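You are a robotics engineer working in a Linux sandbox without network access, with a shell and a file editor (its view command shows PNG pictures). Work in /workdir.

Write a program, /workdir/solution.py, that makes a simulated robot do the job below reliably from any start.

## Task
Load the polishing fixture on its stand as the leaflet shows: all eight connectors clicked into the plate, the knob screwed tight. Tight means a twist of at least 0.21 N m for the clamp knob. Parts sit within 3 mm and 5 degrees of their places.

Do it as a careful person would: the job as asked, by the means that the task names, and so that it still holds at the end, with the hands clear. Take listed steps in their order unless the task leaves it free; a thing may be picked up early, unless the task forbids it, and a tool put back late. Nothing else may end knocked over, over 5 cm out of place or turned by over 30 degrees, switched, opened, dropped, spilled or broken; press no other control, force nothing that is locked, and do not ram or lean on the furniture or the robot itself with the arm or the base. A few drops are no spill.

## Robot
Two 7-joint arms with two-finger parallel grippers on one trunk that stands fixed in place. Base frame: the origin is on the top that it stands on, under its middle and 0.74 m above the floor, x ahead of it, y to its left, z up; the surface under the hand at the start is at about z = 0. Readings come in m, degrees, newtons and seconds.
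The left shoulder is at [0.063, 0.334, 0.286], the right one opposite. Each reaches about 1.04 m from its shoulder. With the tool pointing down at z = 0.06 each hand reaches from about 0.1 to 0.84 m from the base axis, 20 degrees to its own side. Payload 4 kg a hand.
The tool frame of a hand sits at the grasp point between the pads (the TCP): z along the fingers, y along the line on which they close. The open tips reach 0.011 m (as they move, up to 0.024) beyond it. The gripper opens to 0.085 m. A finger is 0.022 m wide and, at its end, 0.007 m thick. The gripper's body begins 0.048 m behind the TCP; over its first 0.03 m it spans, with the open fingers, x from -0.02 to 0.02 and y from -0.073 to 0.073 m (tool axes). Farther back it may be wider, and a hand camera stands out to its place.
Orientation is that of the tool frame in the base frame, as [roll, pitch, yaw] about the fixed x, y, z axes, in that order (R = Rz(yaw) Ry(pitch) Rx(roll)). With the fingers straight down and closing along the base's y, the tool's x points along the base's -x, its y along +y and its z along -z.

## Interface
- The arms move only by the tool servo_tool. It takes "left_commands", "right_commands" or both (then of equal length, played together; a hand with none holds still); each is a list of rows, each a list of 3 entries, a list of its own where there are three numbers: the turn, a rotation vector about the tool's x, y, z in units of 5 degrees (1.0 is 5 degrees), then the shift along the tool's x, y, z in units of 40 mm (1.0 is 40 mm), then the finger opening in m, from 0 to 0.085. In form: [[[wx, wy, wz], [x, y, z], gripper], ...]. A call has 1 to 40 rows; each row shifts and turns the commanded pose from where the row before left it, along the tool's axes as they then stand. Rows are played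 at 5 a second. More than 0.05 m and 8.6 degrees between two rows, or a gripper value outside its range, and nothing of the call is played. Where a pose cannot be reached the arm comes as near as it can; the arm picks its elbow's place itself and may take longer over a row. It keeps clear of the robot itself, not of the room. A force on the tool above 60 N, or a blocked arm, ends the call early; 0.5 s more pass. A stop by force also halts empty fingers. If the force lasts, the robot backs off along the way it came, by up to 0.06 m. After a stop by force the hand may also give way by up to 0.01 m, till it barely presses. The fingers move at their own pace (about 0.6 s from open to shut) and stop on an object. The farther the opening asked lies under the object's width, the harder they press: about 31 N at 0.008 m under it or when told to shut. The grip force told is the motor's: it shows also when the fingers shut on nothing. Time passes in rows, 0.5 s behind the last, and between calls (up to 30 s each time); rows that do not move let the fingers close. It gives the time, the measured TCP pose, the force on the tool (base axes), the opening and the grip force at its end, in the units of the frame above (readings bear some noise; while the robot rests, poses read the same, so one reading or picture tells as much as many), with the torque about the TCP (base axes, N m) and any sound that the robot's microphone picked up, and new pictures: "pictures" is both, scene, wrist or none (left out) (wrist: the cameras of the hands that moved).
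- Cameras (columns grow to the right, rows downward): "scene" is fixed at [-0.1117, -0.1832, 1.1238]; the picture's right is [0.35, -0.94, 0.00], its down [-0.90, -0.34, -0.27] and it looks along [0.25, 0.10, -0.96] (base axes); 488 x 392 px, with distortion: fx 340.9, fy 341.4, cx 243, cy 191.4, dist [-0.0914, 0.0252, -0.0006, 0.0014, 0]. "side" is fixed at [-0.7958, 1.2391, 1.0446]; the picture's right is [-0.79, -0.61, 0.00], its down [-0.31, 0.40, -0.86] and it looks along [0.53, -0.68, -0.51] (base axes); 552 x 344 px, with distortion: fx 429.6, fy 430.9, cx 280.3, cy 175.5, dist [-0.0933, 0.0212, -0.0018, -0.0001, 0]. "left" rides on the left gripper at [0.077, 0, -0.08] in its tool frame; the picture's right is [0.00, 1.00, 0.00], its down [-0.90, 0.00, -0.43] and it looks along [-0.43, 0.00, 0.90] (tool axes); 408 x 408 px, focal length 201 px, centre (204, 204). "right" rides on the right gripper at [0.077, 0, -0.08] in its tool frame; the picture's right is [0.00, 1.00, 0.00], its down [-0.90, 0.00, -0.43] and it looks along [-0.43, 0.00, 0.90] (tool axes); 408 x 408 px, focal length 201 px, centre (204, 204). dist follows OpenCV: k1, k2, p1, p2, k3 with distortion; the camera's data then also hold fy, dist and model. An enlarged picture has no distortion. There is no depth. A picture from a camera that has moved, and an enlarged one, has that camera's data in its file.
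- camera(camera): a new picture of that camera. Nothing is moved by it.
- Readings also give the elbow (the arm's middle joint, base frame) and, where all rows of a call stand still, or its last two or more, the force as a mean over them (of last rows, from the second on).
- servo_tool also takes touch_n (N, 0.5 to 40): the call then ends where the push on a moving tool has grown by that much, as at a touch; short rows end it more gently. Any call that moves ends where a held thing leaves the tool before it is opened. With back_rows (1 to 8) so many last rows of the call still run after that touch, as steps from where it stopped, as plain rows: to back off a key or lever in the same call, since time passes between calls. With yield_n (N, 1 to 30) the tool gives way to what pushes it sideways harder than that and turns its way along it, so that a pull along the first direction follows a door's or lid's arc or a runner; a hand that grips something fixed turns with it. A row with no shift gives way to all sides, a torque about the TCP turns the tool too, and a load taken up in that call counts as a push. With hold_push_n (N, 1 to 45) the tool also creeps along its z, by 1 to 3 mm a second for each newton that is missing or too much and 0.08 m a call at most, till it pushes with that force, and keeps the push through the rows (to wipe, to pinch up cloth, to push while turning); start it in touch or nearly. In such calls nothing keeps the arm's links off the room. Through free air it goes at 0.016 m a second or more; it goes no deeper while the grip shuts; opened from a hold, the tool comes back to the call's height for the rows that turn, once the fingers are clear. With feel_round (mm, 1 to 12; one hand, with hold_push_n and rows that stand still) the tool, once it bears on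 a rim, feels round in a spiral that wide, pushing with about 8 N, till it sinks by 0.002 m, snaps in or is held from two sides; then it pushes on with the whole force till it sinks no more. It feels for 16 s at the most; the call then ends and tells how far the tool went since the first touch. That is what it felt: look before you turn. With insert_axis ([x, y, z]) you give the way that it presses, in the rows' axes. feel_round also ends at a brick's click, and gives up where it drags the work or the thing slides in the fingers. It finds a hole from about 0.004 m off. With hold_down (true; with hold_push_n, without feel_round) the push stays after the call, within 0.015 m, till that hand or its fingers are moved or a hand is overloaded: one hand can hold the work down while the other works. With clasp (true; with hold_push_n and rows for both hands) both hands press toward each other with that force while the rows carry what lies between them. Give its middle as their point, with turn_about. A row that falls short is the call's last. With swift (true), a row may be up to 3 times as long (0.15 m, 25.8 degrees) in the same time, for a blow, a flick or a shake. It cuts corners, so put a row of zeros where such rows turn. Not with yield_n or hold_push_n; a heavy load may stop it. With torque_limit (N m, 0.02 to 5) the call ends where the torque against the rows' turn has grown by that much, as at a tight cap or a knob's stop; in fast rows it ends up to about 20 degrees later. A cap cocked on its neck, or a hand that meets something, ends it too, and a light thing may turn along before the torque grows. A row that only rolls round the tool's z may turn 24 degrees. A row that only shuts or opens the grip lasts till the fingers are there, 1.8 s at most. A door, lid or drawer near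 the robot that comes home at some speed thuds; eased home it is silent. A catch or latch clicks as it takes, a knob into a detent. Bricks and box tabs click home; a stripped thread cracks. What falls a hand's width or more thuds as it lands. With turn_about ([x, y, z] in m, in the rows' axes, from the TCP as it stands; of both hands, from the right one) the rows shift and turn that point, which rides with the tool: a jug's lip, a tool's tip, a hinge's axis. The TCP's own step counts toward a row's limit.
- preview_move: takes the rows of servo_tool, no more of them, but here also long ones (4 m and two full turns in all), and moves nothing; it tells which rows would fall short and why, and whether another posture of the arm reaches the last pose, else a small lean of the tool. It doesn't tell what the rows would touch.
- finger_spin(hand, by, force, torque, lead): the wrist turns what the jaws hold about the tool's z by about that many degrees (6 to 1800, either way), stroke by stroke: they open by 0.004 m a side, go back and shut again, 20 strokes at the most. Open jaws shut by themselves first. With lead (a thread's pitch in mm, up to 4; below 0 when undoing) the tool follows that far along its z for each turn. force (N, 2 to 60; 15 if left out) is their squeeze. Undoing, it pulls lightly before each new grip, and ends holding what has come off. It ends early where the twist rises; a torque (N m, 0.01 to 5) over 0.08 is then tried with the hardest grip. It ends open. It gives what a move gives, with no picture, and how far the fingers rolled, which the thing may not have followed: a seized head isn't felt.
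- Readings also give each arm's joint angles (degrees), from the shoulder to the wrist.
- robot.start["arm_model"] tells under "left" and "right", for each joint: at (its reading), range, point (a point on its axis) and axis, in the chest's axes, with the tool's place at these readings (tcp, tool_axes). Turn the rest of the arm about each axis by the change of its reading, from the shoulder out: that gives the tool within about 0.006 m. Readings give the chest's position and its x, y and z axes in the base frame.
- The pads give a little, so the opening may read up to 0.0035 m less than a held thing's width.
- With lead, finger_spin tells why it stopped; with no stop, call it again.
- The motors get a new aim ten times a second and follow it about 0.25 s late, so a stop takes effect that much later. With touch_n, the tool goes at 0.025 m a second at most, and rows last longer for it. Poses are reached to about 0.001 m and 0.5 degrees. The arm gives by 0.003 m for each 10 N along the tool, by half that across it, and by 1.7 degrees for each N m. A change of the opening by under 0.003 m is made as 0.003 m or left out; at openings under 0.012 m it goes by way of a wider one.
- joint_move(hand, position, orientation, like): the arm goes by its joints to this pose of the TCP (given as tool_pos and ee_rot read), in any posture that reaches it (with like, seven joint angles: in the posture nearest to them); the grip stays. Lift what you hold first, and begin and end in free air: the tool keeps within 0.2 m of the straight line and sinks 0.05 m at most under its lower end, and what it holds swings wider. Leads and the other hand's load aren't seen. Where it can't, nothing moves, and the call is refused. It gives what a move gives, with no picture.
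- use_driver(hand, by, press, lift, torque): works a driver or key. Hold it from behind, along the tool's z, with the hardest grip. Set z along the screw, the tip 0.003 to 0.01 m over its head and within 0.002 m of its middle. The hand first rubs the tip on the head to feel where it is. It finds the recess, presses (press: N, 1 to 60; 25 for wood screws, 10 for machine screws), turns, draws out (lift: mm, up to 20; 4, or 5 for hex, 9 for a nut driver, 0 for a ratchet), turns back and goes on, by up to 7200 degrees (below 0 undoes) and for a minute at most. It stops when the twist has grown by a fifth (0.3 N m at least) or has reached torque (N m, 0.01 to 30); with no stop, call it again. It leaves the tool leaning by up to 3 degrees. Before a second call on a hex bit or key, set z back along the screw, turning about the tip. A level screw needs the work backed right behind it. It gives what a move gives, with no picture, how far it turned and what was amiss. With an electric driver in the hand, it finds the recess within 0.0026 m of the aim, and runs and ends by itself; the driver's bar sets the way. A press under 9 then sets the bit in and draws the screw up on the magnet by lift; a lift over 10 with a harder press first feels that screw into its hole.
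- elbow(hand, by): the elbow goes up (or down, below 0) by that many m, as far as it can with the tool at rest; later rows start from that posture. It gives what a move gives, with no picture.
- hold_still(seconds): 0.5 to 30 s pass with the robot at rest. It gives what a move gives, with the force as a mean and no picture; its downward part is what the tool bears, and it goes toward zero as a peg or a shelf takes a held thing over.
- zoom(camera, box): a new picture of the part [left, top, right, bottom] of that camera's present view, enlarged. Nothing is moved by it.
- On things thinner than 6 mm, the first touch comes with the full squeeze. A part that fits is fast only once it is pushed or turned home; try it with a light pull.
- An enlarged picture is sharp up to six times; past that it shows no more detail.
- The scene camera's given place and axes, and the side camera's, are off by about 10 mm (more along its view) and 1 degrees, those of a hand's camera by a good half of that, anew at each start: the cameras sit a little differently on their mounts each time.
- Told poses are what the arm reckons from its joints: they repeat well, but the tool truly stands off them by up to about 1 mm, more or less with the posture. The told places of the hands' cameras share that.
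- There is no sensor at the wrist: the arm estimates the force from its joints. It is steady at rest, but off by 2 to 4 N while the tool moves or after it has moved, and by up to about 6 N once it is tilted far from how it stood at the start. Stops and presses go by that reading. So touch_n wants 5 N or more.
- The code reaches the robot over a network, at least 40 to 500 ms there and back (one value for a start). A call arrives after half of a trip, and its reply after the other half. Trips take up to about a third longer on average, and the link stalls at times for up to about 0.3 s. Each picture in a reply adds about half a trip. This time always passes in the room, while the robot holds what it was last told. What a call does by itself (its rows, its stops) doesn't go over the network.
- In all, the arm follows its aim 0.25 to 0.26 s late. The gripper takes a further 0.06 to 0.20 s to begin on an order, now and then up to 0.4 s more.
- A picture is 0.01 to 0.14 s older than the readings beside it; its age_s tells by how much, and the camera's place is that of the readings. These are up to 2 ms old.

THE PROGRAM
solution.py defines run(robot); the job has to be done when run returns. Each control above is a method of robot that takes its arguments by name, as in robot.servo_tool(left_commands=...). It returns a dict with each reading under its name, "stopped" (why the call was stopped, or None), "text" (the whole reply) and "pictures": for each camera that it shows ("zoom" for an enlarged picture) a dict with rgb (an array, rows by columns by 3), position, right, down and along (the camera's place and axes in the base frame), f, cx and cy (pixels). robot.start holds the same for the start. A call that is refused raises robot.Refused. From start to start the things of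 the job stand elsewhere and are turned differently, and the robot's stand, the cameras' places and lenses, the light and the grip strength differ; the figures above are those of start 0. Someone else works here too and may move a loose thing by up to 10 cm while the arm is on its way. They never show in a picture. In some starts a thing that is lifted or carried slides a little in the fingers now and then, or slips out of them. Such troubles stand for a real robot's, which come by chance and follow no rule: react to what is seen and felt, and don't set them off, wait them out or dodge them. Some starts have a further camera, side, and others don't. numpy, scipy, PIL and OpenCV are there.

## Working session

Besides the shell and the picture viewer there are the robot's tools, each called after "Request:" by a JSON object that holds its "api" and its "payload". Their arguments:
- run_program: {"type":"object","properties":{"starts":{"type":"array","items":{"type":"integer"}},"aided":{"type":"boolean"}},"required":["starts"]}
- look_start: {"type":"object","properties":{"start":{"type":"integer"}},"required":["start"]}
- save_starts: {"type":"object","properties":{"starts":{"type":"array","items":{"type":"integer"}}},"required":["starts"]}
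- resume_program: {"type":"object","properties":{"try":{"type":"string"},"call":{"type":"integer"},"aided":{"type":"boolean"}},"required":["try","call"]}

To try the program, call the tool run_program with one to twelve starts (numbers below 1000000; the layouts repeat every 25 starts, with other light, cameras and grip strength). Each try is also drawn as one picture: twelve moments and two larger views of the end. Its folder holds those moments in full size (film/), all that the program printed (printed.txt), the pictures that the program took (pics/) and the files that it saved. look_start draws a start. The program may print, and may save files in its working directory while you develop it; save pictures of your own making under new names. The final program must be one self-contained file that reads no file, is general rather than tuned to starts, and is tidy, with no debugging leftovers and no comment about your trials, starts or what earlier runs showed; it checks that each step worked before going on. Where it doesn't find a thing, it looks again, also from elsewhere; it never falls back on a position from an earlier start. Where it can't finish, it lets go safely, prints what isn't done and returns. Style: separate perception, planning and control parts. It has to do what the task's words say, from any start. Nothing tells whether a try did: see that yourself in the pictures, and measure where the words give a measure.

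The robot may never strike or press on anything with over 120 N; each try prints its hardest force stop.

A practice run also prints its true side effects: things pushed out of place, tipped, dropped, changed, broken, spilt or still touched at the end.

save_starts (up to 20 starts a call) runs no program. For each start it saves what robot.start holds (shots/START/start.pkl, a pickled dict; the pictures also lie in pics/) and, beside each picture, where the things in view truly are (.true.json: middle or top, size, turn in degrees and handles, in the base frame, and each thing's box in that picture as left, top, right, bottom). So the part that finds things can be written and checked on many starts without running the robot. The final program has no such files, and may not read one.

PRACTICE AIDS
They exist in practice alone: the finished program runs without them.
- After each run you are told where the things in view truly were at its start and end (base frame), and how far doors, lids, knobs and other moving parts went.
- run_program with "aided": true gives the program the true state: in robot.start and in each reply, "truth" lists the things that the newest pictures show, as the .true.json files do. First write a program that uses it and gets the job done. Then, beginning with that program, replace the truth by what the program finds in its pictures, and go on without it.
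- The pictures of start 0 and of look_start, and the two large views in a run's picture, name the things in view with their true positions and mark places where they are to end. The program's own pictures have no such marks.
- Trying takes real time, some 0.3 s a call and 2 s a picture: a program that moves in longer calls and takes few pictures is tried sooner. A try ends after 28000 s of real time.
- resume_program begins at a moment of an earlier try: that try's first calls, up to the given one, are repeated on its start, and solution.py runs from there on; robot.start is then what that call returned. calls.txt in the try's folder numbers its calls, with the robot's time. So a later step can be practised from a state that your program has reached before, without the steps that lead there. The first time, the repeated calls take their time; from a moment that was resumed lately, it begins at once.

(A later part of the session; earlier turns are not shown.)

```bash
cd /workdir && cat src/f_arm.py
```

```text
# ======================================================================================================
# Planning
# ======================================================================================================

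TWISTS = np.array([0, -20, 20, -45, 45, -70, 70, -100, 100])
JOINT_SPEED = 20.0
FAR = 0.03


class Kinematics:
    """An arm's joints, built from the model that the robot tells; it stands straight up with all joints at zero."""

    def __init__(self, model, chest):
        self.limits = np.array(model["range"], float)
        self.axes, self.points = unit(np.array(model["axis"], float)), apply(chest, model["point"])
        self.home = chest @ frame(model["tcp"], Rotation.from_matrix(np.transpose(model["tool_axes"])).as_matrix())
        self.axes = self.axes @ chest[:3, :3].T
        (self.home,), (self.points,), (self.axes,) = self.forward(-np.array([model["at"]]))
        self.shoulder = self.points[1]
        self.upper, self.fore = np.diff(self.points[[1, 3, 5], 2])
        self.hand = np.linalg.norm(self.home[:3, 3] - self.points[5])

    def forward(self, joints, count=7):
        """The tool's poses and the joints' points and axes, with the first count joints turned."""
        turn, shift = np.tile(np.eye(3), (len(joints), 1, 1)), np.zeros((len(joints), 3))
        points, axes = np.zeros((2, len(joints), 7, 3))
        for k in range(7):
            points[:, k], axes[:, k] = turn @ self.points[k] + shift, turn @ self.axes[k]
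            if k < count:
                turn = turn @ rotations(self.axes[k], joints[:, k])
                shift = points[:, k] - turn @ self.points[k]
        tools = np.tile(np.eye(4), (len(joints), 1, 1))
        tools[:, :3, :3], tools[:, :3, 3] = turn @ self.home[:3, :3], turn @ self.home[:3, 3] + shift
        return tools, points, axes

    def solve(self, tools, twists):
        """The joint angles that reach the tools' poses with the third joint at twists; nan where there are none."""
        wrists = tools[:, :3, 3] - self.hand * tools[:, :3, 2]
        x, y, z = (wrists - self.shoulder).T
        sign = np.sign(self.axes[:, 2])
        bend = np.arccos(np.clip((x * x + y * y + z * z - self.upper ** 2 - self.fore ** 2) / (2 * self.upper * self.fore), -1, 0.995))
        swing = np.radians(twists) * sign[2]
        ahead, aside = self.fore * np.sin(bend) * (np.cos(swing), np.sin(swing))
        level = np.sqrt(np.maximum(x * x + y * y - aside ** 2, 1e-6))
        joints = np.zeros((len(tools), 7))
        joints[:, :4] = np.degrees([sign[0] * (np.arctan2(y, x) - np.arctan2(aside, level)),
                                    np.arctan2(level, z) - np.arctan2(ahead, self.upper + self.fore * np.cos(bend)),
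                                    np.radians(twists), bend]).T
        for _ in range(3):
            _, points, axes = self.forward(joints, 4)
            slopes = np.cross(axes[:, [0, 1, 3]], points[:, 5:6] - points[:, [0, 1, 3]])
            step = np.linalg.solve(slopes @ slopes.transpose(0, 2, 1) + 1e-6 * np.eye(3), slopes @ (wrists - points[:, 5])[..., None])
            joints[:, [0, 1, 3]] += np.clip(np.degrees(step[..., 0]), -15, 15)
        straight, points, _ = self.forward(joints, 4)
        rest = self.home[:3, :3] @ straight[:, :3, :3].transpose(0, 2, 1) @ tools[:, :3, :3] @ self.home[:3, :3].T
        joints[:, 4:] = np.degrees([sign[4] * np.arctan2(rest[:, 1, 2], rest[:, 0, 2]), np.arccos(np.clip(rest[:, 2, 2], -1, 1)),
                                    sign[6] * np.arctan2(rest[:, 2, 1], -rest[:, 2, 0])]).T
        joints[np.linalg.norm(wrists - points[:, 5], axis=1) > MM] = np.nan
        return joints

    def postures(self, tools):
        """For each pose, the joint angles of each twist with the wrist bent either way."""
        joints = self.solve(np.repeat(tools, len(TWISTS), axis=0), np.tile(TWISTS, len(tools))).reshape(len(tools), -1, 7)
        flipped = joints * (1, 1, 1, 1, 1, -1, 1) + (0, 0, 0, 0, 180, 0, 180)
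        return (np.concatenate([joints, flipped], axis=1) + 180) % 360 - 180

    def strain(self, joints):
        """What a posture costs for being near a joint's end or a straight wrist or elbow; inf if it is too near."""
        room = np.minimum(joints - self.limits[:, 0], self.limits[:, 1] - joints) / (6, 6, 6, 2.5, 6, 4, 8)
        room = np.concatenate([room, np.abs(joints[..., [3, 5]]) / (18, 11)], axis=-1)
        cost = 6 * np.sum(np.clip(1.5 - room / 2, 0, 1) ** 2, axis=-1) + np.abs(joints[..., 2]) / 45
        return np.where(np.all(room > 1, axis=-1), cost, np.inf)


def balls(points, radius):
    """Obstacles are balls: rows of x, y, z and radius. These are given in millimetres."""
    points = np.reshape(points, (-1, 3))
    return np.column_stack([points, np.broadcast_to(radius, len(points))]) * MM


def rod_balls(start, end, radius):
    return balls(np.linspace(start, end, int(np.linalg.norm(np.subtract(end, start)) / (0.7 * np.min(radius))) + 2), radius)


def sheet_balls(corner, one, other, radius):
    """A parallelogram from its corner along two sides."""
    steps = [np.linspace(0, 1, int(np.linalg.norm(side) / (1.4 * radius)) + 2) for side in (one, other)]
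    return balls([np.add(corner, np.multiply(a, one) + np.multiply(b, other)) for a, b in itertools.product(*steps)], radius)


def disc_balls(radius, height, size):
    rings = np.linspace(0, radius - 0.75 * size, int(radius / size / 1.3) + 1)
    return balls([ring * heading(angle) + height * UP for ring in rings
                  for angle in np.linspace(0, 360, int(5 * ring / size) + 1, endpoint=False)], size)


def moved_balls(pose, group, grow=0.0):
    return np.column_stack([apply(pose, group[:, :3]), group[:, 3] + grow])


def leaflet_balls():
    side, back = np.array([205.0, 0, 0]), np.array([0, 90.0, 0])
    foot, top = np.add(LEAFLET_FOOT, (0, 6, -3)), np.add(LEAFLET_TOP, (0, 4, -5))
    cheeks = [rod_balls(sign * side + foot + share * (top - foot), sign * side + back + share * (top - back), 13)[::2]
              for sign in (-1, 1) for share in np.linspace(0, 0.9, 12)]
    return np.vstack([sheet_balls(foot - side, 2 * side, top - foot, 13), sheet_balls(back - 0.9 * side, 1.8 * side, top - back - 20 * UP, 28), *cheeks])


BODIES = {
    STAND: np.vstack([sheet_balls((-73, -48, -2), (146, 0, 0), (0, 96, 0), 12), disc_balls(39, 23, 10), balls([(-26, 0, 35), (26, 0, 35)], 6)]),
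    HOLDER: np.vstack([sheet_balls((-79, -16, 0), (158, 0, 0), (0, 32, 0), 9), balls(SLOT_SPOTS + 8 * UP, 11)]),
    PLATE: np.vstack([disc_balls(65, 5, 8), balls((0, 0, 18), 14), rod_balls((0, 0, 30), (0, 0, 78), 6.5), rod_balls((0, 0, 84), (0, 0, 91), 4.7)]),
    GUIDE: np.vstack([disc_balls(62, -1, 7), balls([(0, 0, 10), (0, 0, 14)], 16)]),
    LARGE_RING: disc_balls(28, 6, 9),
    SMALL_RING: disc_balls(21, 6, 9),
    KNOB: balls((0, 0, 5), 17),
    CONNECTOR: np.vstack([rod_balls((0, 0, 4), (0, 0, 21), 5.8), rod_balls((0, 0, 27), (0, 0, 40), 4), rod_balls((0, 0, 44), (0, 0, 53), 2.8)]),
    LEAFLET: leaflet_balls(),
}
PARTITION = sheet_balls((-900, 25, 0), (1800, 0, 0), (0, 0, 320), 45)
MAST = np.vstack([disc_balls(52, 25, 25), sheet_balls((-95, -10, 80), (130, 0, 0), (0, 20, 0), 28),
                  rod_balls((-10, 0, 100), (-160, 0, 710), 26), rod_balls((-160, 0, 710), (-140, 0, 850), 30), balls((-130, 0, 880), 90)])
HAND_BODY = np.array([box((-40, 40), (-40, 40), (-130, -78)), box((0, 70), (-22, 22), (-120, -86)), box((55, 108), (-24, 24), (-118, -70)),
                      box((0, 86), (-56, 56), (-175, -128)), box((-55, 0), (-30, 30), (-122, -80))])
LINK_RADII = np.array([0.055, 0.052, 0.048])


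def link_ends(tools, points):
    """The ends of upper arm, forearm and wrist."""
    return np.concatenate([points[:, [1, 3, 5]], (tools[:, :3, 3] - 0.135 * tools[:, :3, 2])[:, None]], axis=1)


def hand_room(tools, gap, obstacles):
    """For each pose, the distance from the hand to the nearest obstacle, up to FAR. Each pose may have its own."""
    boxes = np.vstack([finger_boxes(gap), HAND_BODY])
    local = (obstacles[..., :3] - tools[:, None, :3, 3]) @ tools[:, :3, :3]
    radii = np.broadcast_to(obstacles[..., 3], local.shape[:2])
    outside = np.maximum(boxes[:, 0].min(axis=0) - local, local - boxes[:, 1].max(axis=0)).max(axis=-1)
    near = np.nonzero(outside < radii + FAR)
    points, least = local[near].astype(np.float32), np.inf
    for low, high in boxes.astype(np.float32):
        least = np.minimum(least, np.sum(np.square(points - np.clip(points, low, high)), axis=-1))
    room = np.full(len(tools), FAR)
    np.minimum.at(room, near[0], np.sqrt(least) - radii[near])
    return room


def hand_height(tools, gap):
    """For each pose, the height of the hand's lowest corner."""
    boxes = np.vstack([finger_boxes(gap), HAND_BODY])
    return tools[:, 2, 3] + np.min(tools[:, 2, :3] @ boxes.mean(axis=1).T - np.abs(tools[:, 2, :3]) @ (boxes[:, 1] - boxes[:, 0]).T / 2, axis=1)


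def rod_room(starts, ends, obstacles):
    """For each rod, the distance from its axis to the nearest obstacle."""
    lengths = np.linalg.norm(ends - starts, axis=1, keepdims=True)
    ways, centres = (ends - starts) / lengths, obstacles[:, :3]
    along = ways @ centres.T - np.sum(ways * starts, axis=1, keepdims=True)
    square = np.sum(centres ** 2, axis=1) - 2 * starts @ centres.T + np.sum(starts ** 2, axis=1, keepdims=True)
    nearest = np.clip(along, 0, lengths)
    return np.min(np.sqrt(np.abs(square - 2 * along * nearest + nearest ** 2)) - obstacles[:, 3], axis=1, initial=1.0)


def load_room(poses, kind, obstacles, floor):
    """For each pose of a carried part, its distance to the nearest obstacle or the floor, up to FAR."""
    local = (obstacles[:, :3] - poses[:, None, :3, 3]) @ poses[:, :3, :3]
    half = kind.size[2] * MM / 2
    aside = np.maximum(np.hypot(local[..., 0], local[..., 1]) - kind.radius, 0)
    room = np.hypot(aside, np.maximum(np.abs(local[..., 2] - half) - half, 0)) - obstacles[:, 3]
    lowest = poses[:, 2, 3] + np.minimum(2 * half * poses[:, 2, 2], 0) - kind.radius * np.hypot(poses[:, 2, 0], poses[:, 2, 1])
    return np.minimum(room.min(axis=1, initial=FAR), lowest - floor)


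def column_balls(kinematics):
    return rod_balls(kinematics.points[0] * (1, 1, 0) / MM, kinematics.shoulder / MM, 52)


def arm_balls(kinematics, joints):
    """An arm as an obstacle to the other one."""
    tools, points, _ = kinematics.forward(np.array([joints]))
    ends = link_ends(tools, points)[0] / MM
    hand = balls([(0, 0, -110), (75, 0, -100), (55, 0, -150), (0, 45, -55), (0, -45, -55), (0, 35, -10), (0, -35, -10)], 55)
    return np.vstack([column_balls(kinematics), moved_balls(tools[0], hand), *[rod_balls(a, b, 62) for a, b in zip(ends, ends[1:])]])


class Space:
    """The room that one arm has among obstacles."""

    def __init__(self, kinematics, obstacles, floor=0.0):
        self.kinematics, self.floor = kinematics, floor
        self.others = obstacles[obstacles[:, 2] + obstacles[:, 3] > 0.1]
        self.obstacles = np.vstack([obstacles, column_balls(kinematics)])

    def links_room(self, joints, gap):
        """The room of the links, among the obstacles and to the arm's own hand."""
        tools, points, _ = self.kinematics.forward(joints)
        ends = link_ends(tools, points)
        tall = np.vstack([self.others, column_balls(self.kinematics)])
        rooms = [rod_room(ends[:, k], ends[:, k + 1], tall if k else self.others) - LINK_RADII[k] for k in range(3)]
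        upper_arm = np.linspace(ends[:, 0], ends[:, 1], 7, axis=1)
        upper_arm = np.concatenate([upper_arm, np.full((len(joints), 7, 1), LINK_RADII[0])], axis=2)
        return np.min([*rooms, hand_room(tools, gap, upper_arm), ends[..., 2].min(axis=1) - 0.06], axis=0)

    def room(self, joints, gap, load=None):
        """The room of the whole arm; load is the kind of a carried part and its pose in the tool frame."""
        tools = self.kinematics.forward(joints)[0]
        low, high = tools[:, :3, 3].min(axis=0) - 0.3, tools[:, :3, 3].max(axis=0) + 0.3
        near = self.obstacles[np.all((self.obstacles[:, :3] > low) & (self.obstacles[:, :3] < high), axis=1)]
        rooms = [self.links_room(joints, gap), hand_room(tools, gap, near), hand_height(tools, gap) - self.floor]
        if load:
            rooms.append(load_room(tools @ load[1], load[0], near, self.floor))
        return np.min(rooms, axis=0)

    def approaches(self, tools, rises, gap):
        """Postures from which the hand can come straight down by rises to the tools' poses.

        Gives their costs, inf where it can't, and the joint angles at the top: one row of them for each pose.
        """
        def raised(share):
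            poses = tools.copy()
            poses[:, 2, 3] += share * rises
            return poses

        levels = np.array([self.kinematics.postures(raised(share)) for share in (0, 0.5, 1)])
        cost = self.kinematics.strain(levels).max(axis=0)
        cost[~(np.abs(np.diff(levels, axis=0)).max(axis=(0, 3)) < 40)] = np.inf
        heights = hand_height(tools, gap)
        cost[heights < self.floor - MM] = np.inf
        for index in np.flatnonzero(np.isfinite(cost).any(axis=1)):
            near = np.linalg.norm(self.obstacles[:, :2] - tools[index, :2, 3], axis=1) - self.obstacles[:, 3] < 0.22
            near &= self.obstacles[:, 2] + self.obstacles[:, 3] > heights[index]
            column = np.array([shifted(tools[index], share * rises[index] * UP) for share in (0, 0.06, 0.14, 0.26, 0.45, 0.7, 1)])
            cost[index] += crowding(hand_room(column, gap, self.obstacles[near]).min(), 1.5 * MM, 8 * MM)
        open_ones = np.nonzero(np.isfinite(cost))
        for level in levels[[0, 2]]:
            for chunk in np.array_split(np.arange(len(open_ones[0])), len(open_ones[0]) // 500 + 1):
                where = open_ones[0][chunk], open_ones[1][chunk]
                cost[where] += crowding(self.links_room(level[where], gap), 8 * MM, FAR) / 2
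        return cost, np.nan_to_num(levels[2])


def crowding(room, least, ample):
    """What it costs to have only this much room."""
    return np.where(room < least, np.inf, 12 * np.clip((ample - room) / (ample - least), 0, 1) ** 2)


def travel_time(starts, ends):
    return np.abs(ends - starts).max(axis=-1) / JOINT_SPEED
```

```bash
cd /workdir && cat src/g_plan.py src/h_control.py
```

```text
PATH_MARGIN = 15 * MM
MOST_LEAN = 35
DICE = np.random.default_rng(0)


def line_points(start, end, step=2.5):
    return np.linspace(start, end, int(np.abs(end - start).max() / step) + 2)


class PathSearch:
    """Joint paths with room to spare, by two trees that grow towards each other."""

    def __init__(self, space, gap, load, start, end):
        self.space, self.gap, self.load = space, gap, load
        self.ends = np.array([start, end])
        self.spare = space.room(self.ends, gap, load) - MM

    def free(self, joints):
        """Near its ends, a path may have as little room as they have."""
        distances = np.abs(joints[:, None] - self.ends).max(axis=2)
        margin = np.minimum(PATH_MARGIN, np.min(self.spare + distances * 0.4 * MM, axis=1))
        free = self.space.room(joints, self.gap, self.load) >= margin
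        if self.load:
            poses = self.space.kinematics.forward(np.vstack([self.ends, joints]))[0] @ self.load[1]
            leans = np.array([lean_of(pose) for pose in poses])
            free &= leans[2:] < leans[:2].max() + MOST_LEAN
        return free

    def clear(self, start, end):
        points = line_points(start, end)
        return self.free(points[::5]).all() and self.free(points).all()

    def grow(self, tree, aim, most):
        """Grow the tree from its nearest node towards the aim; tells whether it got there."""
        path = min(tree, key=lambda path: np.linalg.norm(path[-1] - aim))
        points = line_points(path[-1], aim)
        reached = np.append(self.free(points[:most]), False).argmin()
        if reached > 2 or reached == len(points):
            tree.append(path + [points[reached - 1]])
        return reached == len(points)

    def shortened(self, path):
        for _ in range(3):
            points = np.vstack([np.linspace(a, b, 3, endpoint=False) for a, b in zip(path, path[1:])] + [path[-1]])[::-1]
            path, index = [points[0]], 0
            while index < len(points) - 1:
                index = next((k for k in range(len(points) - 1, index + 1, -1) if self.clear(points[index], points[k])), index + 1)
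                path.append(points[index])
        return path[::-1]

    def find(self, rounds=400):
        start, end = self.ends
        if self.clear(start, end):
            return [start, end]
        trees = [[[start]], [[end]]]
        low, high = self.space.kinematics.limits.T + [[4], [-4]]
        for count in range(rounds):
            one, other = trees[count % 2], trees[1 - count % 2]
            aim = start + DICE.random() * (end - start) + DICE.normal(0, min(15 + count / 2, 70), 7)
            self.grow(one, np.clip(aim, low, high), 16)
            if self.grow(other, one[-1][-1], None):
                return self.shortened(trees[0][-1] + trees[1][-1][-2::-1])
        return None


def in_legs(kinematics, path):
    """The path's stops, with more of them where the tool would stray far from the straight line."""
    stops = []
    for start, end in zip(path, path[1:]):
        track = kinematics.forward(np.linspace(start, end, 13))[0][:, :3, 3]
        strays = np.linalg.norm(track - np.linspace(track[0], track[-1], 13), axis=1).max() > 0.16
        sinks = track[:, 2].min() < track[[0, -1], 2].min() - 0.035
        stops += in_legs(kinematics, [start, (start + end) / 2, end]) if strays or sinks else [end]
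    return stops


@dataclass(frozen=True)
class Grasp:
    """The tool's pose in the frame of a part, and the yaw and tilt by which it goes."""
    yaw: int
    tilt: int
    pose: np.ndarray


@dataclass(frozen=True)
class Grip:
    """How a kind is held, in mm: its widths along y and x, the height of the fingertips over its bottom,
    and how much wider than it the fingers open."""
    widths: tuple
    tips: float
    spare: float

    @property
    def yaws(self):
        return range(0, 360, 15 if len(self.widths) == 1 else 90)

    def width(self, yaw):
        return self.widths[yaw // 90 % len(self.widths)] * MM

    def opening(self):
        return (max(self.widths) + self.spare) * MM

    def grasp(self, yaw, tilt):
        """Tilted fingers take the part near their lower corner."""
        turn = pointing_down(yaw, tilt)
        on_tips = -6 * MM * np.sign(tilt), 0, finger_reach(self.width(yaw))
        return Grasp(yaw, tilt, frame((self.tips + 2.5 * abs(turn[2, 0])) * MM * UP - turn @ on_tips, turn))

    def grasps(self, tilts):
        return [self.grasp(yaw, tilt) for yaw in self.yaws for tilt in tilts]


GRIPS = {PLATE: Grip((12,), 41, 24), CONNECTOR: Grip((8, 9), 16, 8), GUIDE: Grip((30,), 8, 14),
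         LARGE_RING: Grip((56,), 4, 14), SMALL_RING: Grip((42,), 3.5, 14), KNOB: Grip((32,), 3.5, 14)}
TILT_COSTS = {0: 0, 15: 6, -15: 8, 30: 14, -30: 18, 45: 28}
HOVER = 0.145
ARM_CHANGE_COST = 7


def seating_tilts(kind):
    """The knob is spun about the tool's axis, so it has to be held straight."""
    return [0] if kind is KNOB else TILT_COSTS


def is_seatable(held):
    """Whether a part that may have slid is still held well enough to be pushed or screwed home."""
    if held.kind is CONNECTOR:
        tips = apply(inverse(held.place), [(side * 6 * MM, 0, finger_reach(8 * MM)) for side in (-1, 1)])
        return 12 * MM < tips[:, 2].min() < 23.5 * MM and np.hypot(*tips[:, :2].mean(axis=0)) < 8 * MM
    return held.kind is not KNOB or (lean_of(held.place) > 177 and np.hypot(*held.place[:2, 3]) < 2 * MM)


def rise_over(pose):
    """How far a part is lifted from this pose before it travels."""
    return max(HOVER - pose[2, 3], 0.06)


@dataclass
class Stance:
    """A way to come down on a part or a seat: the grasp, the joint angles above it and the cost."""
    target: Thing
    grasp: Grasp
    joints: np.ndarray
    cost: float


@dataclass
class Transfer:
    arm: object
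    pick: Stance
    place: Stance
    cost: float


def stances(space, targets, grasps, shunned):
    keys = list(itertools.product(targets, grasps))
    tools = np.array([target.pose @ grasp.pose for target, grasp in keys])
    costs, joints = space.approaches(tools, np.array([rise_over(target.pose) for target, _ in keys]), GRIPS[targets[0].kind].opening())
    for posture in shunned:
        costs[np.abs(joints - posture).max(axis=2) < 20] = np.inf
    return [Stance(*keys[row], joints[row, column], costs[row, column])
            for row in range(len(keys)) for column in np.argsort(costs[row])[:5] if np.isfinite(costs[row, column])]


def pair_up(arm, picks, places, extra):
    """The cheapest transfer for each pair of part and seat that one grasp can join."""
    def table(group):
        return [np.array(column) for column in zip(*[(id(s.target), s.grasp.yaw, s.grasp.tilt, s.joints, s.cost) for s in group])]

    if not picks or not places:
        return []
    (parts, yaws, tilts, above, costs), (seats, seat_yaws, seat_tilts, above_seat, seat_costs) = table(picks), table(places)
    costs = costs + travel_time(arm.joints, above) + [TILT_COSTS[tilt] + extra for tilt in tilts]
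    period = picks[0].target.kind.period or 1
    rows, columns = np.nonzero((tilts[:, None] == seat_tilts) & ((yaws[:, None] - seat_yaws) % period == 0))
    totals = costs[rows] + seat_costs[columns] + travel_time(above[rows], above_seat[columns])
    order = np.argsort(totals)
    firsts = np.unique(np.column_stack([parts[rows], seats[columns]])[order], axis=0, return_index=True)[1]
    return [Transfer(arm, picks[rows[k]], places[columns[k]], totals[k]) for k in order[firsts]]


def cheapest(transfers, part=None, seat=None):
    fitting = [one for one in transfers if part in (None, one.pick.target) and seat in (None, one.place.target)]
    return min(fitting, key=lambda transfer: transfer.cost, default=None)


REST = np.array([-55, -10, 0, 95, 0, 70, 0.0])
REGRASP_COST = 60


class Planner:
    """Chooses hands, grasps and paths. Of an arm it reads the kinematics, joints, gap and shunned postures."""

    def __init__(self, world, arms):
        self.world, self.arms = world, arms

    def other(self, arm):
        return next(other for other in self.arms if other is not arm)

    def obstacles(self, without=(), seats=()):
        things = [thing for thing in [*self.world.things, *seats] if thing not in without and thing.carrier not in self.arms]
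        walls = [] if self.world.partition is None else [moved_balls(self.world.partition, PARTITION)]
        return np.vstack([MAST, *walls, *[moved_balls(thing.pose, BODIES[thing.kind]) for thing in things]])

    def space(self, arm, without=(), seats=(), other_joints=REST, floor=0.0):
        other = arm_balls(self.other(arm).kinematics, other_joints)
        return Space(arm.kinematics, np.vstack([self.obstacles(without, seats), other]), floor)

    def picks(self, arm, parts, tilts):
        grasps = GRIPS[parts[0].kind].grasps(tilts)
        return [stance for part in parts for stance in stances(self.space(arm, [part]), [part], grasps, arm.shunned)]

    def places(self, arm, seats, grasps, part):
        """Each seat is taken to be the last of them that is filled."""
        return [stance for seat in seats for stance in stances(self.space(arm, [seat, part], seats), [seat], grasps, arm.shunned)]

    def free_spots(self, kind, near, count=8):
        """Seats on the bare mat, near a pose and well away from everything."""
        obstacles = np.vstack([self.obstacles(), *[column_balls(arm.kinematics) for arm in self.arms]])
        obstacles = obstacles[obstacles[:, 2] < 0.3]
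        steps = np.arange(-0.36, 0.37, 0.02)
        spots = near[:2, 3] + np.array(list(itertools.product(steps, steps)))
        room = np.array([min(np.min(np.linalg.norm(obstacles[:, :2] - spot, axis=1) - obstacles[:, 3]),
                             cv2.pointPolygonTest(self.world.mat.astype(np.float32), tuple(spot), True) - 0.04) for spot in spots])
        merit = np.where(room > kind.radius + 0.03, np.minimum(room - kind.radius, 0.06) - 0.15 * np.hypot(*(spots - near[:2, 3]).T), -np.inf)
        seats = []
        for _ in range(count):
            if np.isfinite(merit.max()):
                spot = spots[merit.argmax()]
                seats += [Thing(kind, upright(*spot, 0, yaw_of(near) + yaw)) for yaw in ([0] if kind.is_round else range(0, 180, 45))]
                merit[np.hypot(*(spots - spot).T) < 0.07] = -np.inf
        return seats

    def by_way_of_table(self, part, seat, busy):
        """The first half of a transfer that changes its grasp or its hand at a free spot."""
        spots, grip, there, onward = self.free_spots(part.kind, seat.pose), GRIPS[part.kind], [], []
        for arm in self.arms if spots else ():
            at_spots = stances(self.space(arm, [part]), spots, grip.grasps(TILT_COSTS), arm.shunned)
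            there += pair_up(arm, self.picks(arm, [part], TILT_COSTS), at_spots, ARM_CHANGE_COST * (arm is not busy))
            onward += pair_up(arm, at_spots, self.places(arm, [seat], grip.grasps(seating_tilts(part.kind)), part), 0)
        halves = [(cheapest(there, seat=spot), cheapest(onward, part=spot)) for spot in spots]
        return cheapest([replace(one, cost=one.cost + other.cost) for one, other in halves if one and other])

    def next_transfer(self, parts, seats, busy):
        """Match the parts to the seats, and give the cheapest transfer that brings one of them on."""
        tilts = seating_tilts(parts[0].kind)
        grasps = GRIPS[parts[0].kind].grasps(tilts)
        direct = [transfer for arm in self.arms for transfer in pair_up(
            arm, self.picks(arm, parts, tilts), self.places(arm, seats, grasps, parts[0]), ARM_CHANGE_COST * (arm is not busy))]
        best = [[cheapest(direct, part, seat) for seat in seats] for part in parts]
        costs = np.array([[one.cost if one else REGRASP_COST for one in row] for row in best])
        for row, column in sorted(zip(*linear_sum_assignment(costs)), key=lambda pair: costs[pair]):
            transfer = best[row][column] or self.by_way_of_table(parts[row], seats[column], busy)
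            if transfer:
                return transfer
        return cheapest(direct)

    def onward(self, arm, part, seats):
        """The cheapest stance that sets down a part as it is held now: in one of the seats, or else on a free spot."""
        grasps = [Grasp(yaw, 0, upright(0, 0, 0, yaw) @ inverse(part.place)) for yaw in range(0, 360, part.kind.period or 15)]
        found = self.places(arm, seats, grasps, part) if is_seatable(part) else []
        spots = [] if found else self.free_spots(part.kind, upright(*part.pose[:2, 3]))
        found = stances(self.space(arm), spots, grasps, arm.shunned) if spots else found
        return min(found, key=lambda stance: stance.cost + travel_time(arm.joints, stance.joints), default=None)

    def floor(self):
        """How high the hand travels: over all parts, and over everything while the bench isn't known."""
        return 0.35 if self.world.partition is None else 0.105

    def viewpoint(self, point, busy):
        """An arm and joint angles from which its camera looks down on the point, or None."""
        turns = [pointing_down(yaw, tilt) for yaw in range(0, 360, 30) for tilt in (0, 20, -15)]
        heights = self.floor() + np.array([0.17, 0.27])
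        sights = [(turn, turn @ SIGHT_LINE[:3, 2], height) for turn in turns for height in heights]
        tools = np.array([frame(point - sight * height / -sight[2] - turn @ SIGHT_LINE[:3, 3], turn) for turn, sight, height in sights])
        best = np.inf, None
        for arm in self.arms:
            costs, joints = self.space(arm, floor=self.floor() + 0.02).approaches(tools, np.zeros(len(tools)), arm.gap)
            costs += travel_time(arm.joints, joints) + ARM_CHANGE_COST * (arm is not busy)
            for posture in arm.shunned:
                costs[np.abs(joints - posture).max(axis=2) < 20] = np.inf
            if costs.min() < best[0]:
                best = costs.min(), (arm, joints[np.unravel_index(costs.argmin(), costs.shape)])
        return best[1]

    def path(self, arm, goal):
        """Stops on the way to the goal's joint angles, or None."""
        load = next(((thing.kind, thing.place) for thing in self.world.on(arm)), None)
        space = self.space(arm, other_joints=self.other(arm).joints, floor=self.floor())
        path = PathSearch(space, arm.gap, load, arm.joints, goal).find()
        return path and in_legs(arm.kinematics, path)


# ======================================================================================================
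# Control
# ======================================================================================================

class Setback(Exception):
    """Something didn't work out; the step may be tried again."""


class Camera:
    """The scene camera, or the camera of an arm. Its mount is its pose in the base frame or in the tool's."""

    def __init__(self, robot, name, arm=None):
        self.robot, self.name, self.arm = robot, name, arm
        self.told = told_pose(robot.start["pictures"][name])
        self.mount = inverse(arm.pose) @ self.told if arm else self.told
        self.lens = View(robot.start["pictures"][name], self.told)

    @property
    def pose(self):
        return self.arm.pose @ self.mount if self.arm else self.mount

    def view(self, picture):
        return View(picture, self.pose, *((self.arm.pose, self.arm.gap) if self.arm else ()))

    def enlarge(self, low, high):
        return self.view(self.robot.zoom(camera=self.name, box=[int(edge) for edge in (*low, *high)])["pictures"]["zoom"])

    def look(self, points=None):
        """A new view: the whole picture, or the part of it that shows these points."""
        if points is None:
            return self.view(self.robot.camera(camera=self.name)["pictures"][self.name])
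        self.lens.pose, size = self.pose, self.lens.size
        pixels = np.clip(self.lens.project(points), 0, size)
        half = np.clip(np.max(np.ptp(pixels, axis=0) / size), 1 / 6, 1) * size / 2
        centre = np.clip((pixels.min(axis=0) + pixels.max(axis=0)) / 2, half, size - half)
        return self.enlarge(centre - half, centre + half)

    def calibrate(self):
        """Find the camera's true place on the hand from the open fingers."""
        for _ in range(2):
            mount, score = find_mount([self.enlarge((left, 220), (left + 120, 340)) for left in (30, 258)])
            if score > 0.7:
                self.mount = mount
                return


class Arm:
    """One arm: its last readings, the pose that it aims at, and the moves that it can make.

    Rows count from the aim, not from the measured pose, which strays a little and gives under a load.
    """

    def __init__(self, robot, side):
        self.robot, self.side = robot, side
        chest = frame(robot.start["chest position"], np.transpose(robot.start["chest axes"]))
        self.kinematics = Kinematics(robot.start["arm_model"][side], chest)
        self.shunned, self.opening = [], WIDEST
        self.note(robot.start)
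        self.camera = Camera(robot, side, self)

    def note(self, reply, aim=None):
        turn = Rotation.from_euler("xyz", reply[f"{self.side}_ee_rot"], degrees=True).as_matrix()
        self.pose = frame(reply[f"{self.side}_tool_pos"], turn)
        self.joints, self.gap = np.array(reply[f"{self.side}_joint angles"], float), reply[f"{self.side}_finger_gap"]
        self.force, self.torque = np.array(reply[f"{self.side}_force"]), np.array(reply[f"{self.side}_torque"])
        self.stopped, self.text = reply.get("stopped"), reply.get("text", "")
        self.heard = " ".join(line for line in self.text.splitlines() if line.startswith("heard"))
        give = (3 + 0.6 * np.linalg.norm(self.force)) * MM
        self.aim = aim if aim is not None and not self.stopped and np.linalg.norm(aim[:3, 3] - self.pose[:3, 3]) < give else self.pose

    def rows(self, targets, step):
        """The rows that lead straight through the targets, each with the pose at which it ends."""
        rows, start = [], self.aim
        for target in targets:
            turn, shift = turn_vector(start[:3, :3].T @ target[:3, :3]), target[:3, 3] - start[:3, 3]
            count = int(max(np.linalg.norm(shift) / step, np.linalg.norm(turn) / 6)) + 1
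            poses = [frame(start[:3, 3] + shift * share, start[:3, :3] @ turning(turn * share)) for share in np.linspace(0, 1, count + 1)]
            rows += [([*np.round([turn / 5 / count, shift @ before[:3, :3] / 0.04 / count], 6).tolist(), float(self.opening)], after)
                     for before, after in zip(poses, poses[1:])]
            start = target
        return rows

    def play(self, rows, **options):
        for first in range(0, len(rows), 40):
            commands, ends = zip(*rows[first:first + 40])
            try:
                self.note(self.robot.servo_tool(**{f"{self.side}_commands": list(commands)}, pictures="none", **options), ends[-1])
            except self.robot.Refused as refusal:
                raise Setback(f"a move was refused: {refusal}") from refusal
            if self.stopped:
                break

    def move(self, *targets, step=0.02, **options):
        self.play(self.rows(targets, step), **options)

    def sink(self, depth, force, step=0.004):
        """Go straight down until this force is felt."""
        start = self.aim
        self.move(shifted(start, -depth * UP), step=step, touch_n=force)
        if self.stopped and apart(start, self.pose) < 2 * MM:
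            self.aim = shifted(start, (self.pose[2, 3] - start[2, 3]) * UP)

    def set_fingers(self, opening):
        self.opening = opening
        self.move(self.aim, self.aim)

    def feel_in(self, force):
        """Feel round for the hole under the held part."""
        self.move(self.aim, self.aim, hold_push_n=force, feel_round=4, insert_axis=(-self.pose[2, :3]).tolist())
        self.aim = self.pose

    def can_reach(self, *targets):
        commands = [row for row, _ in self.rows(targets, 0.03)[:40]]
        return "fall short" not in self.robot.preview_move(**{f"{self.side}_commands": commands})["text"]

    def jump(self, joints):
        """Go straight to these joint angles."""
        pose = self.kinematics.forward(joints[None])[0][0]
        orientation = Rotation.from_matrix(pose[:3, :3]).as_euler("xyz", degrees=True)
        try:
            self.note(self.robot.joint_move(hand=self.side, position=pose[:3, 3].tolist(), orientation=orientation.tolist(), like=joints.tolist()), pose)
        except self.robot.Refused as refusal:
            raise Setback(f"a joint move was refused: {refusal}") from refusal
        self.aim = shifted(self.aim, (self.pose[:3, 3] - self.aim[:3, 3]) / 2)
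        if self.stopped or np.abs(self.joints - joints).max() > 25:
            raise Setback(f"the {self.side} arm didn't arrive: {self.stopped}")

    def spin(self, by, **options):
        self.note(self.robot.finger_spin(hand=self.side, by=by, **options))
        self.opening = self.gap


class Pilot:
    """Moves one arm at a time across the bench, while the other rests out of its way."""

    def __init__(self, planner):
        self.planner, self.busy = planner, None

    def follow(self, arm, goal):
        try:
            stops = self.planner.path(arm, goal)
            if not stops:
                raise Setback(f"the {arm.side} arm has no free path")
            for joints in stops:
                arm.jump(joints)
        except Setback:
            arm.shunned.append(goal)
            raise

    def rest(self, arm):
        if np.abs(arm.joints - REST).max() > 15:
            self.follow(arm, REST)

    def travel(self, arm, goal):
        self.rest(self.planner.other(arm))
        self.busy = arm
        if np.abs(arm.joints - goal).max() > 3:
            self.follow(arm, goal)
```

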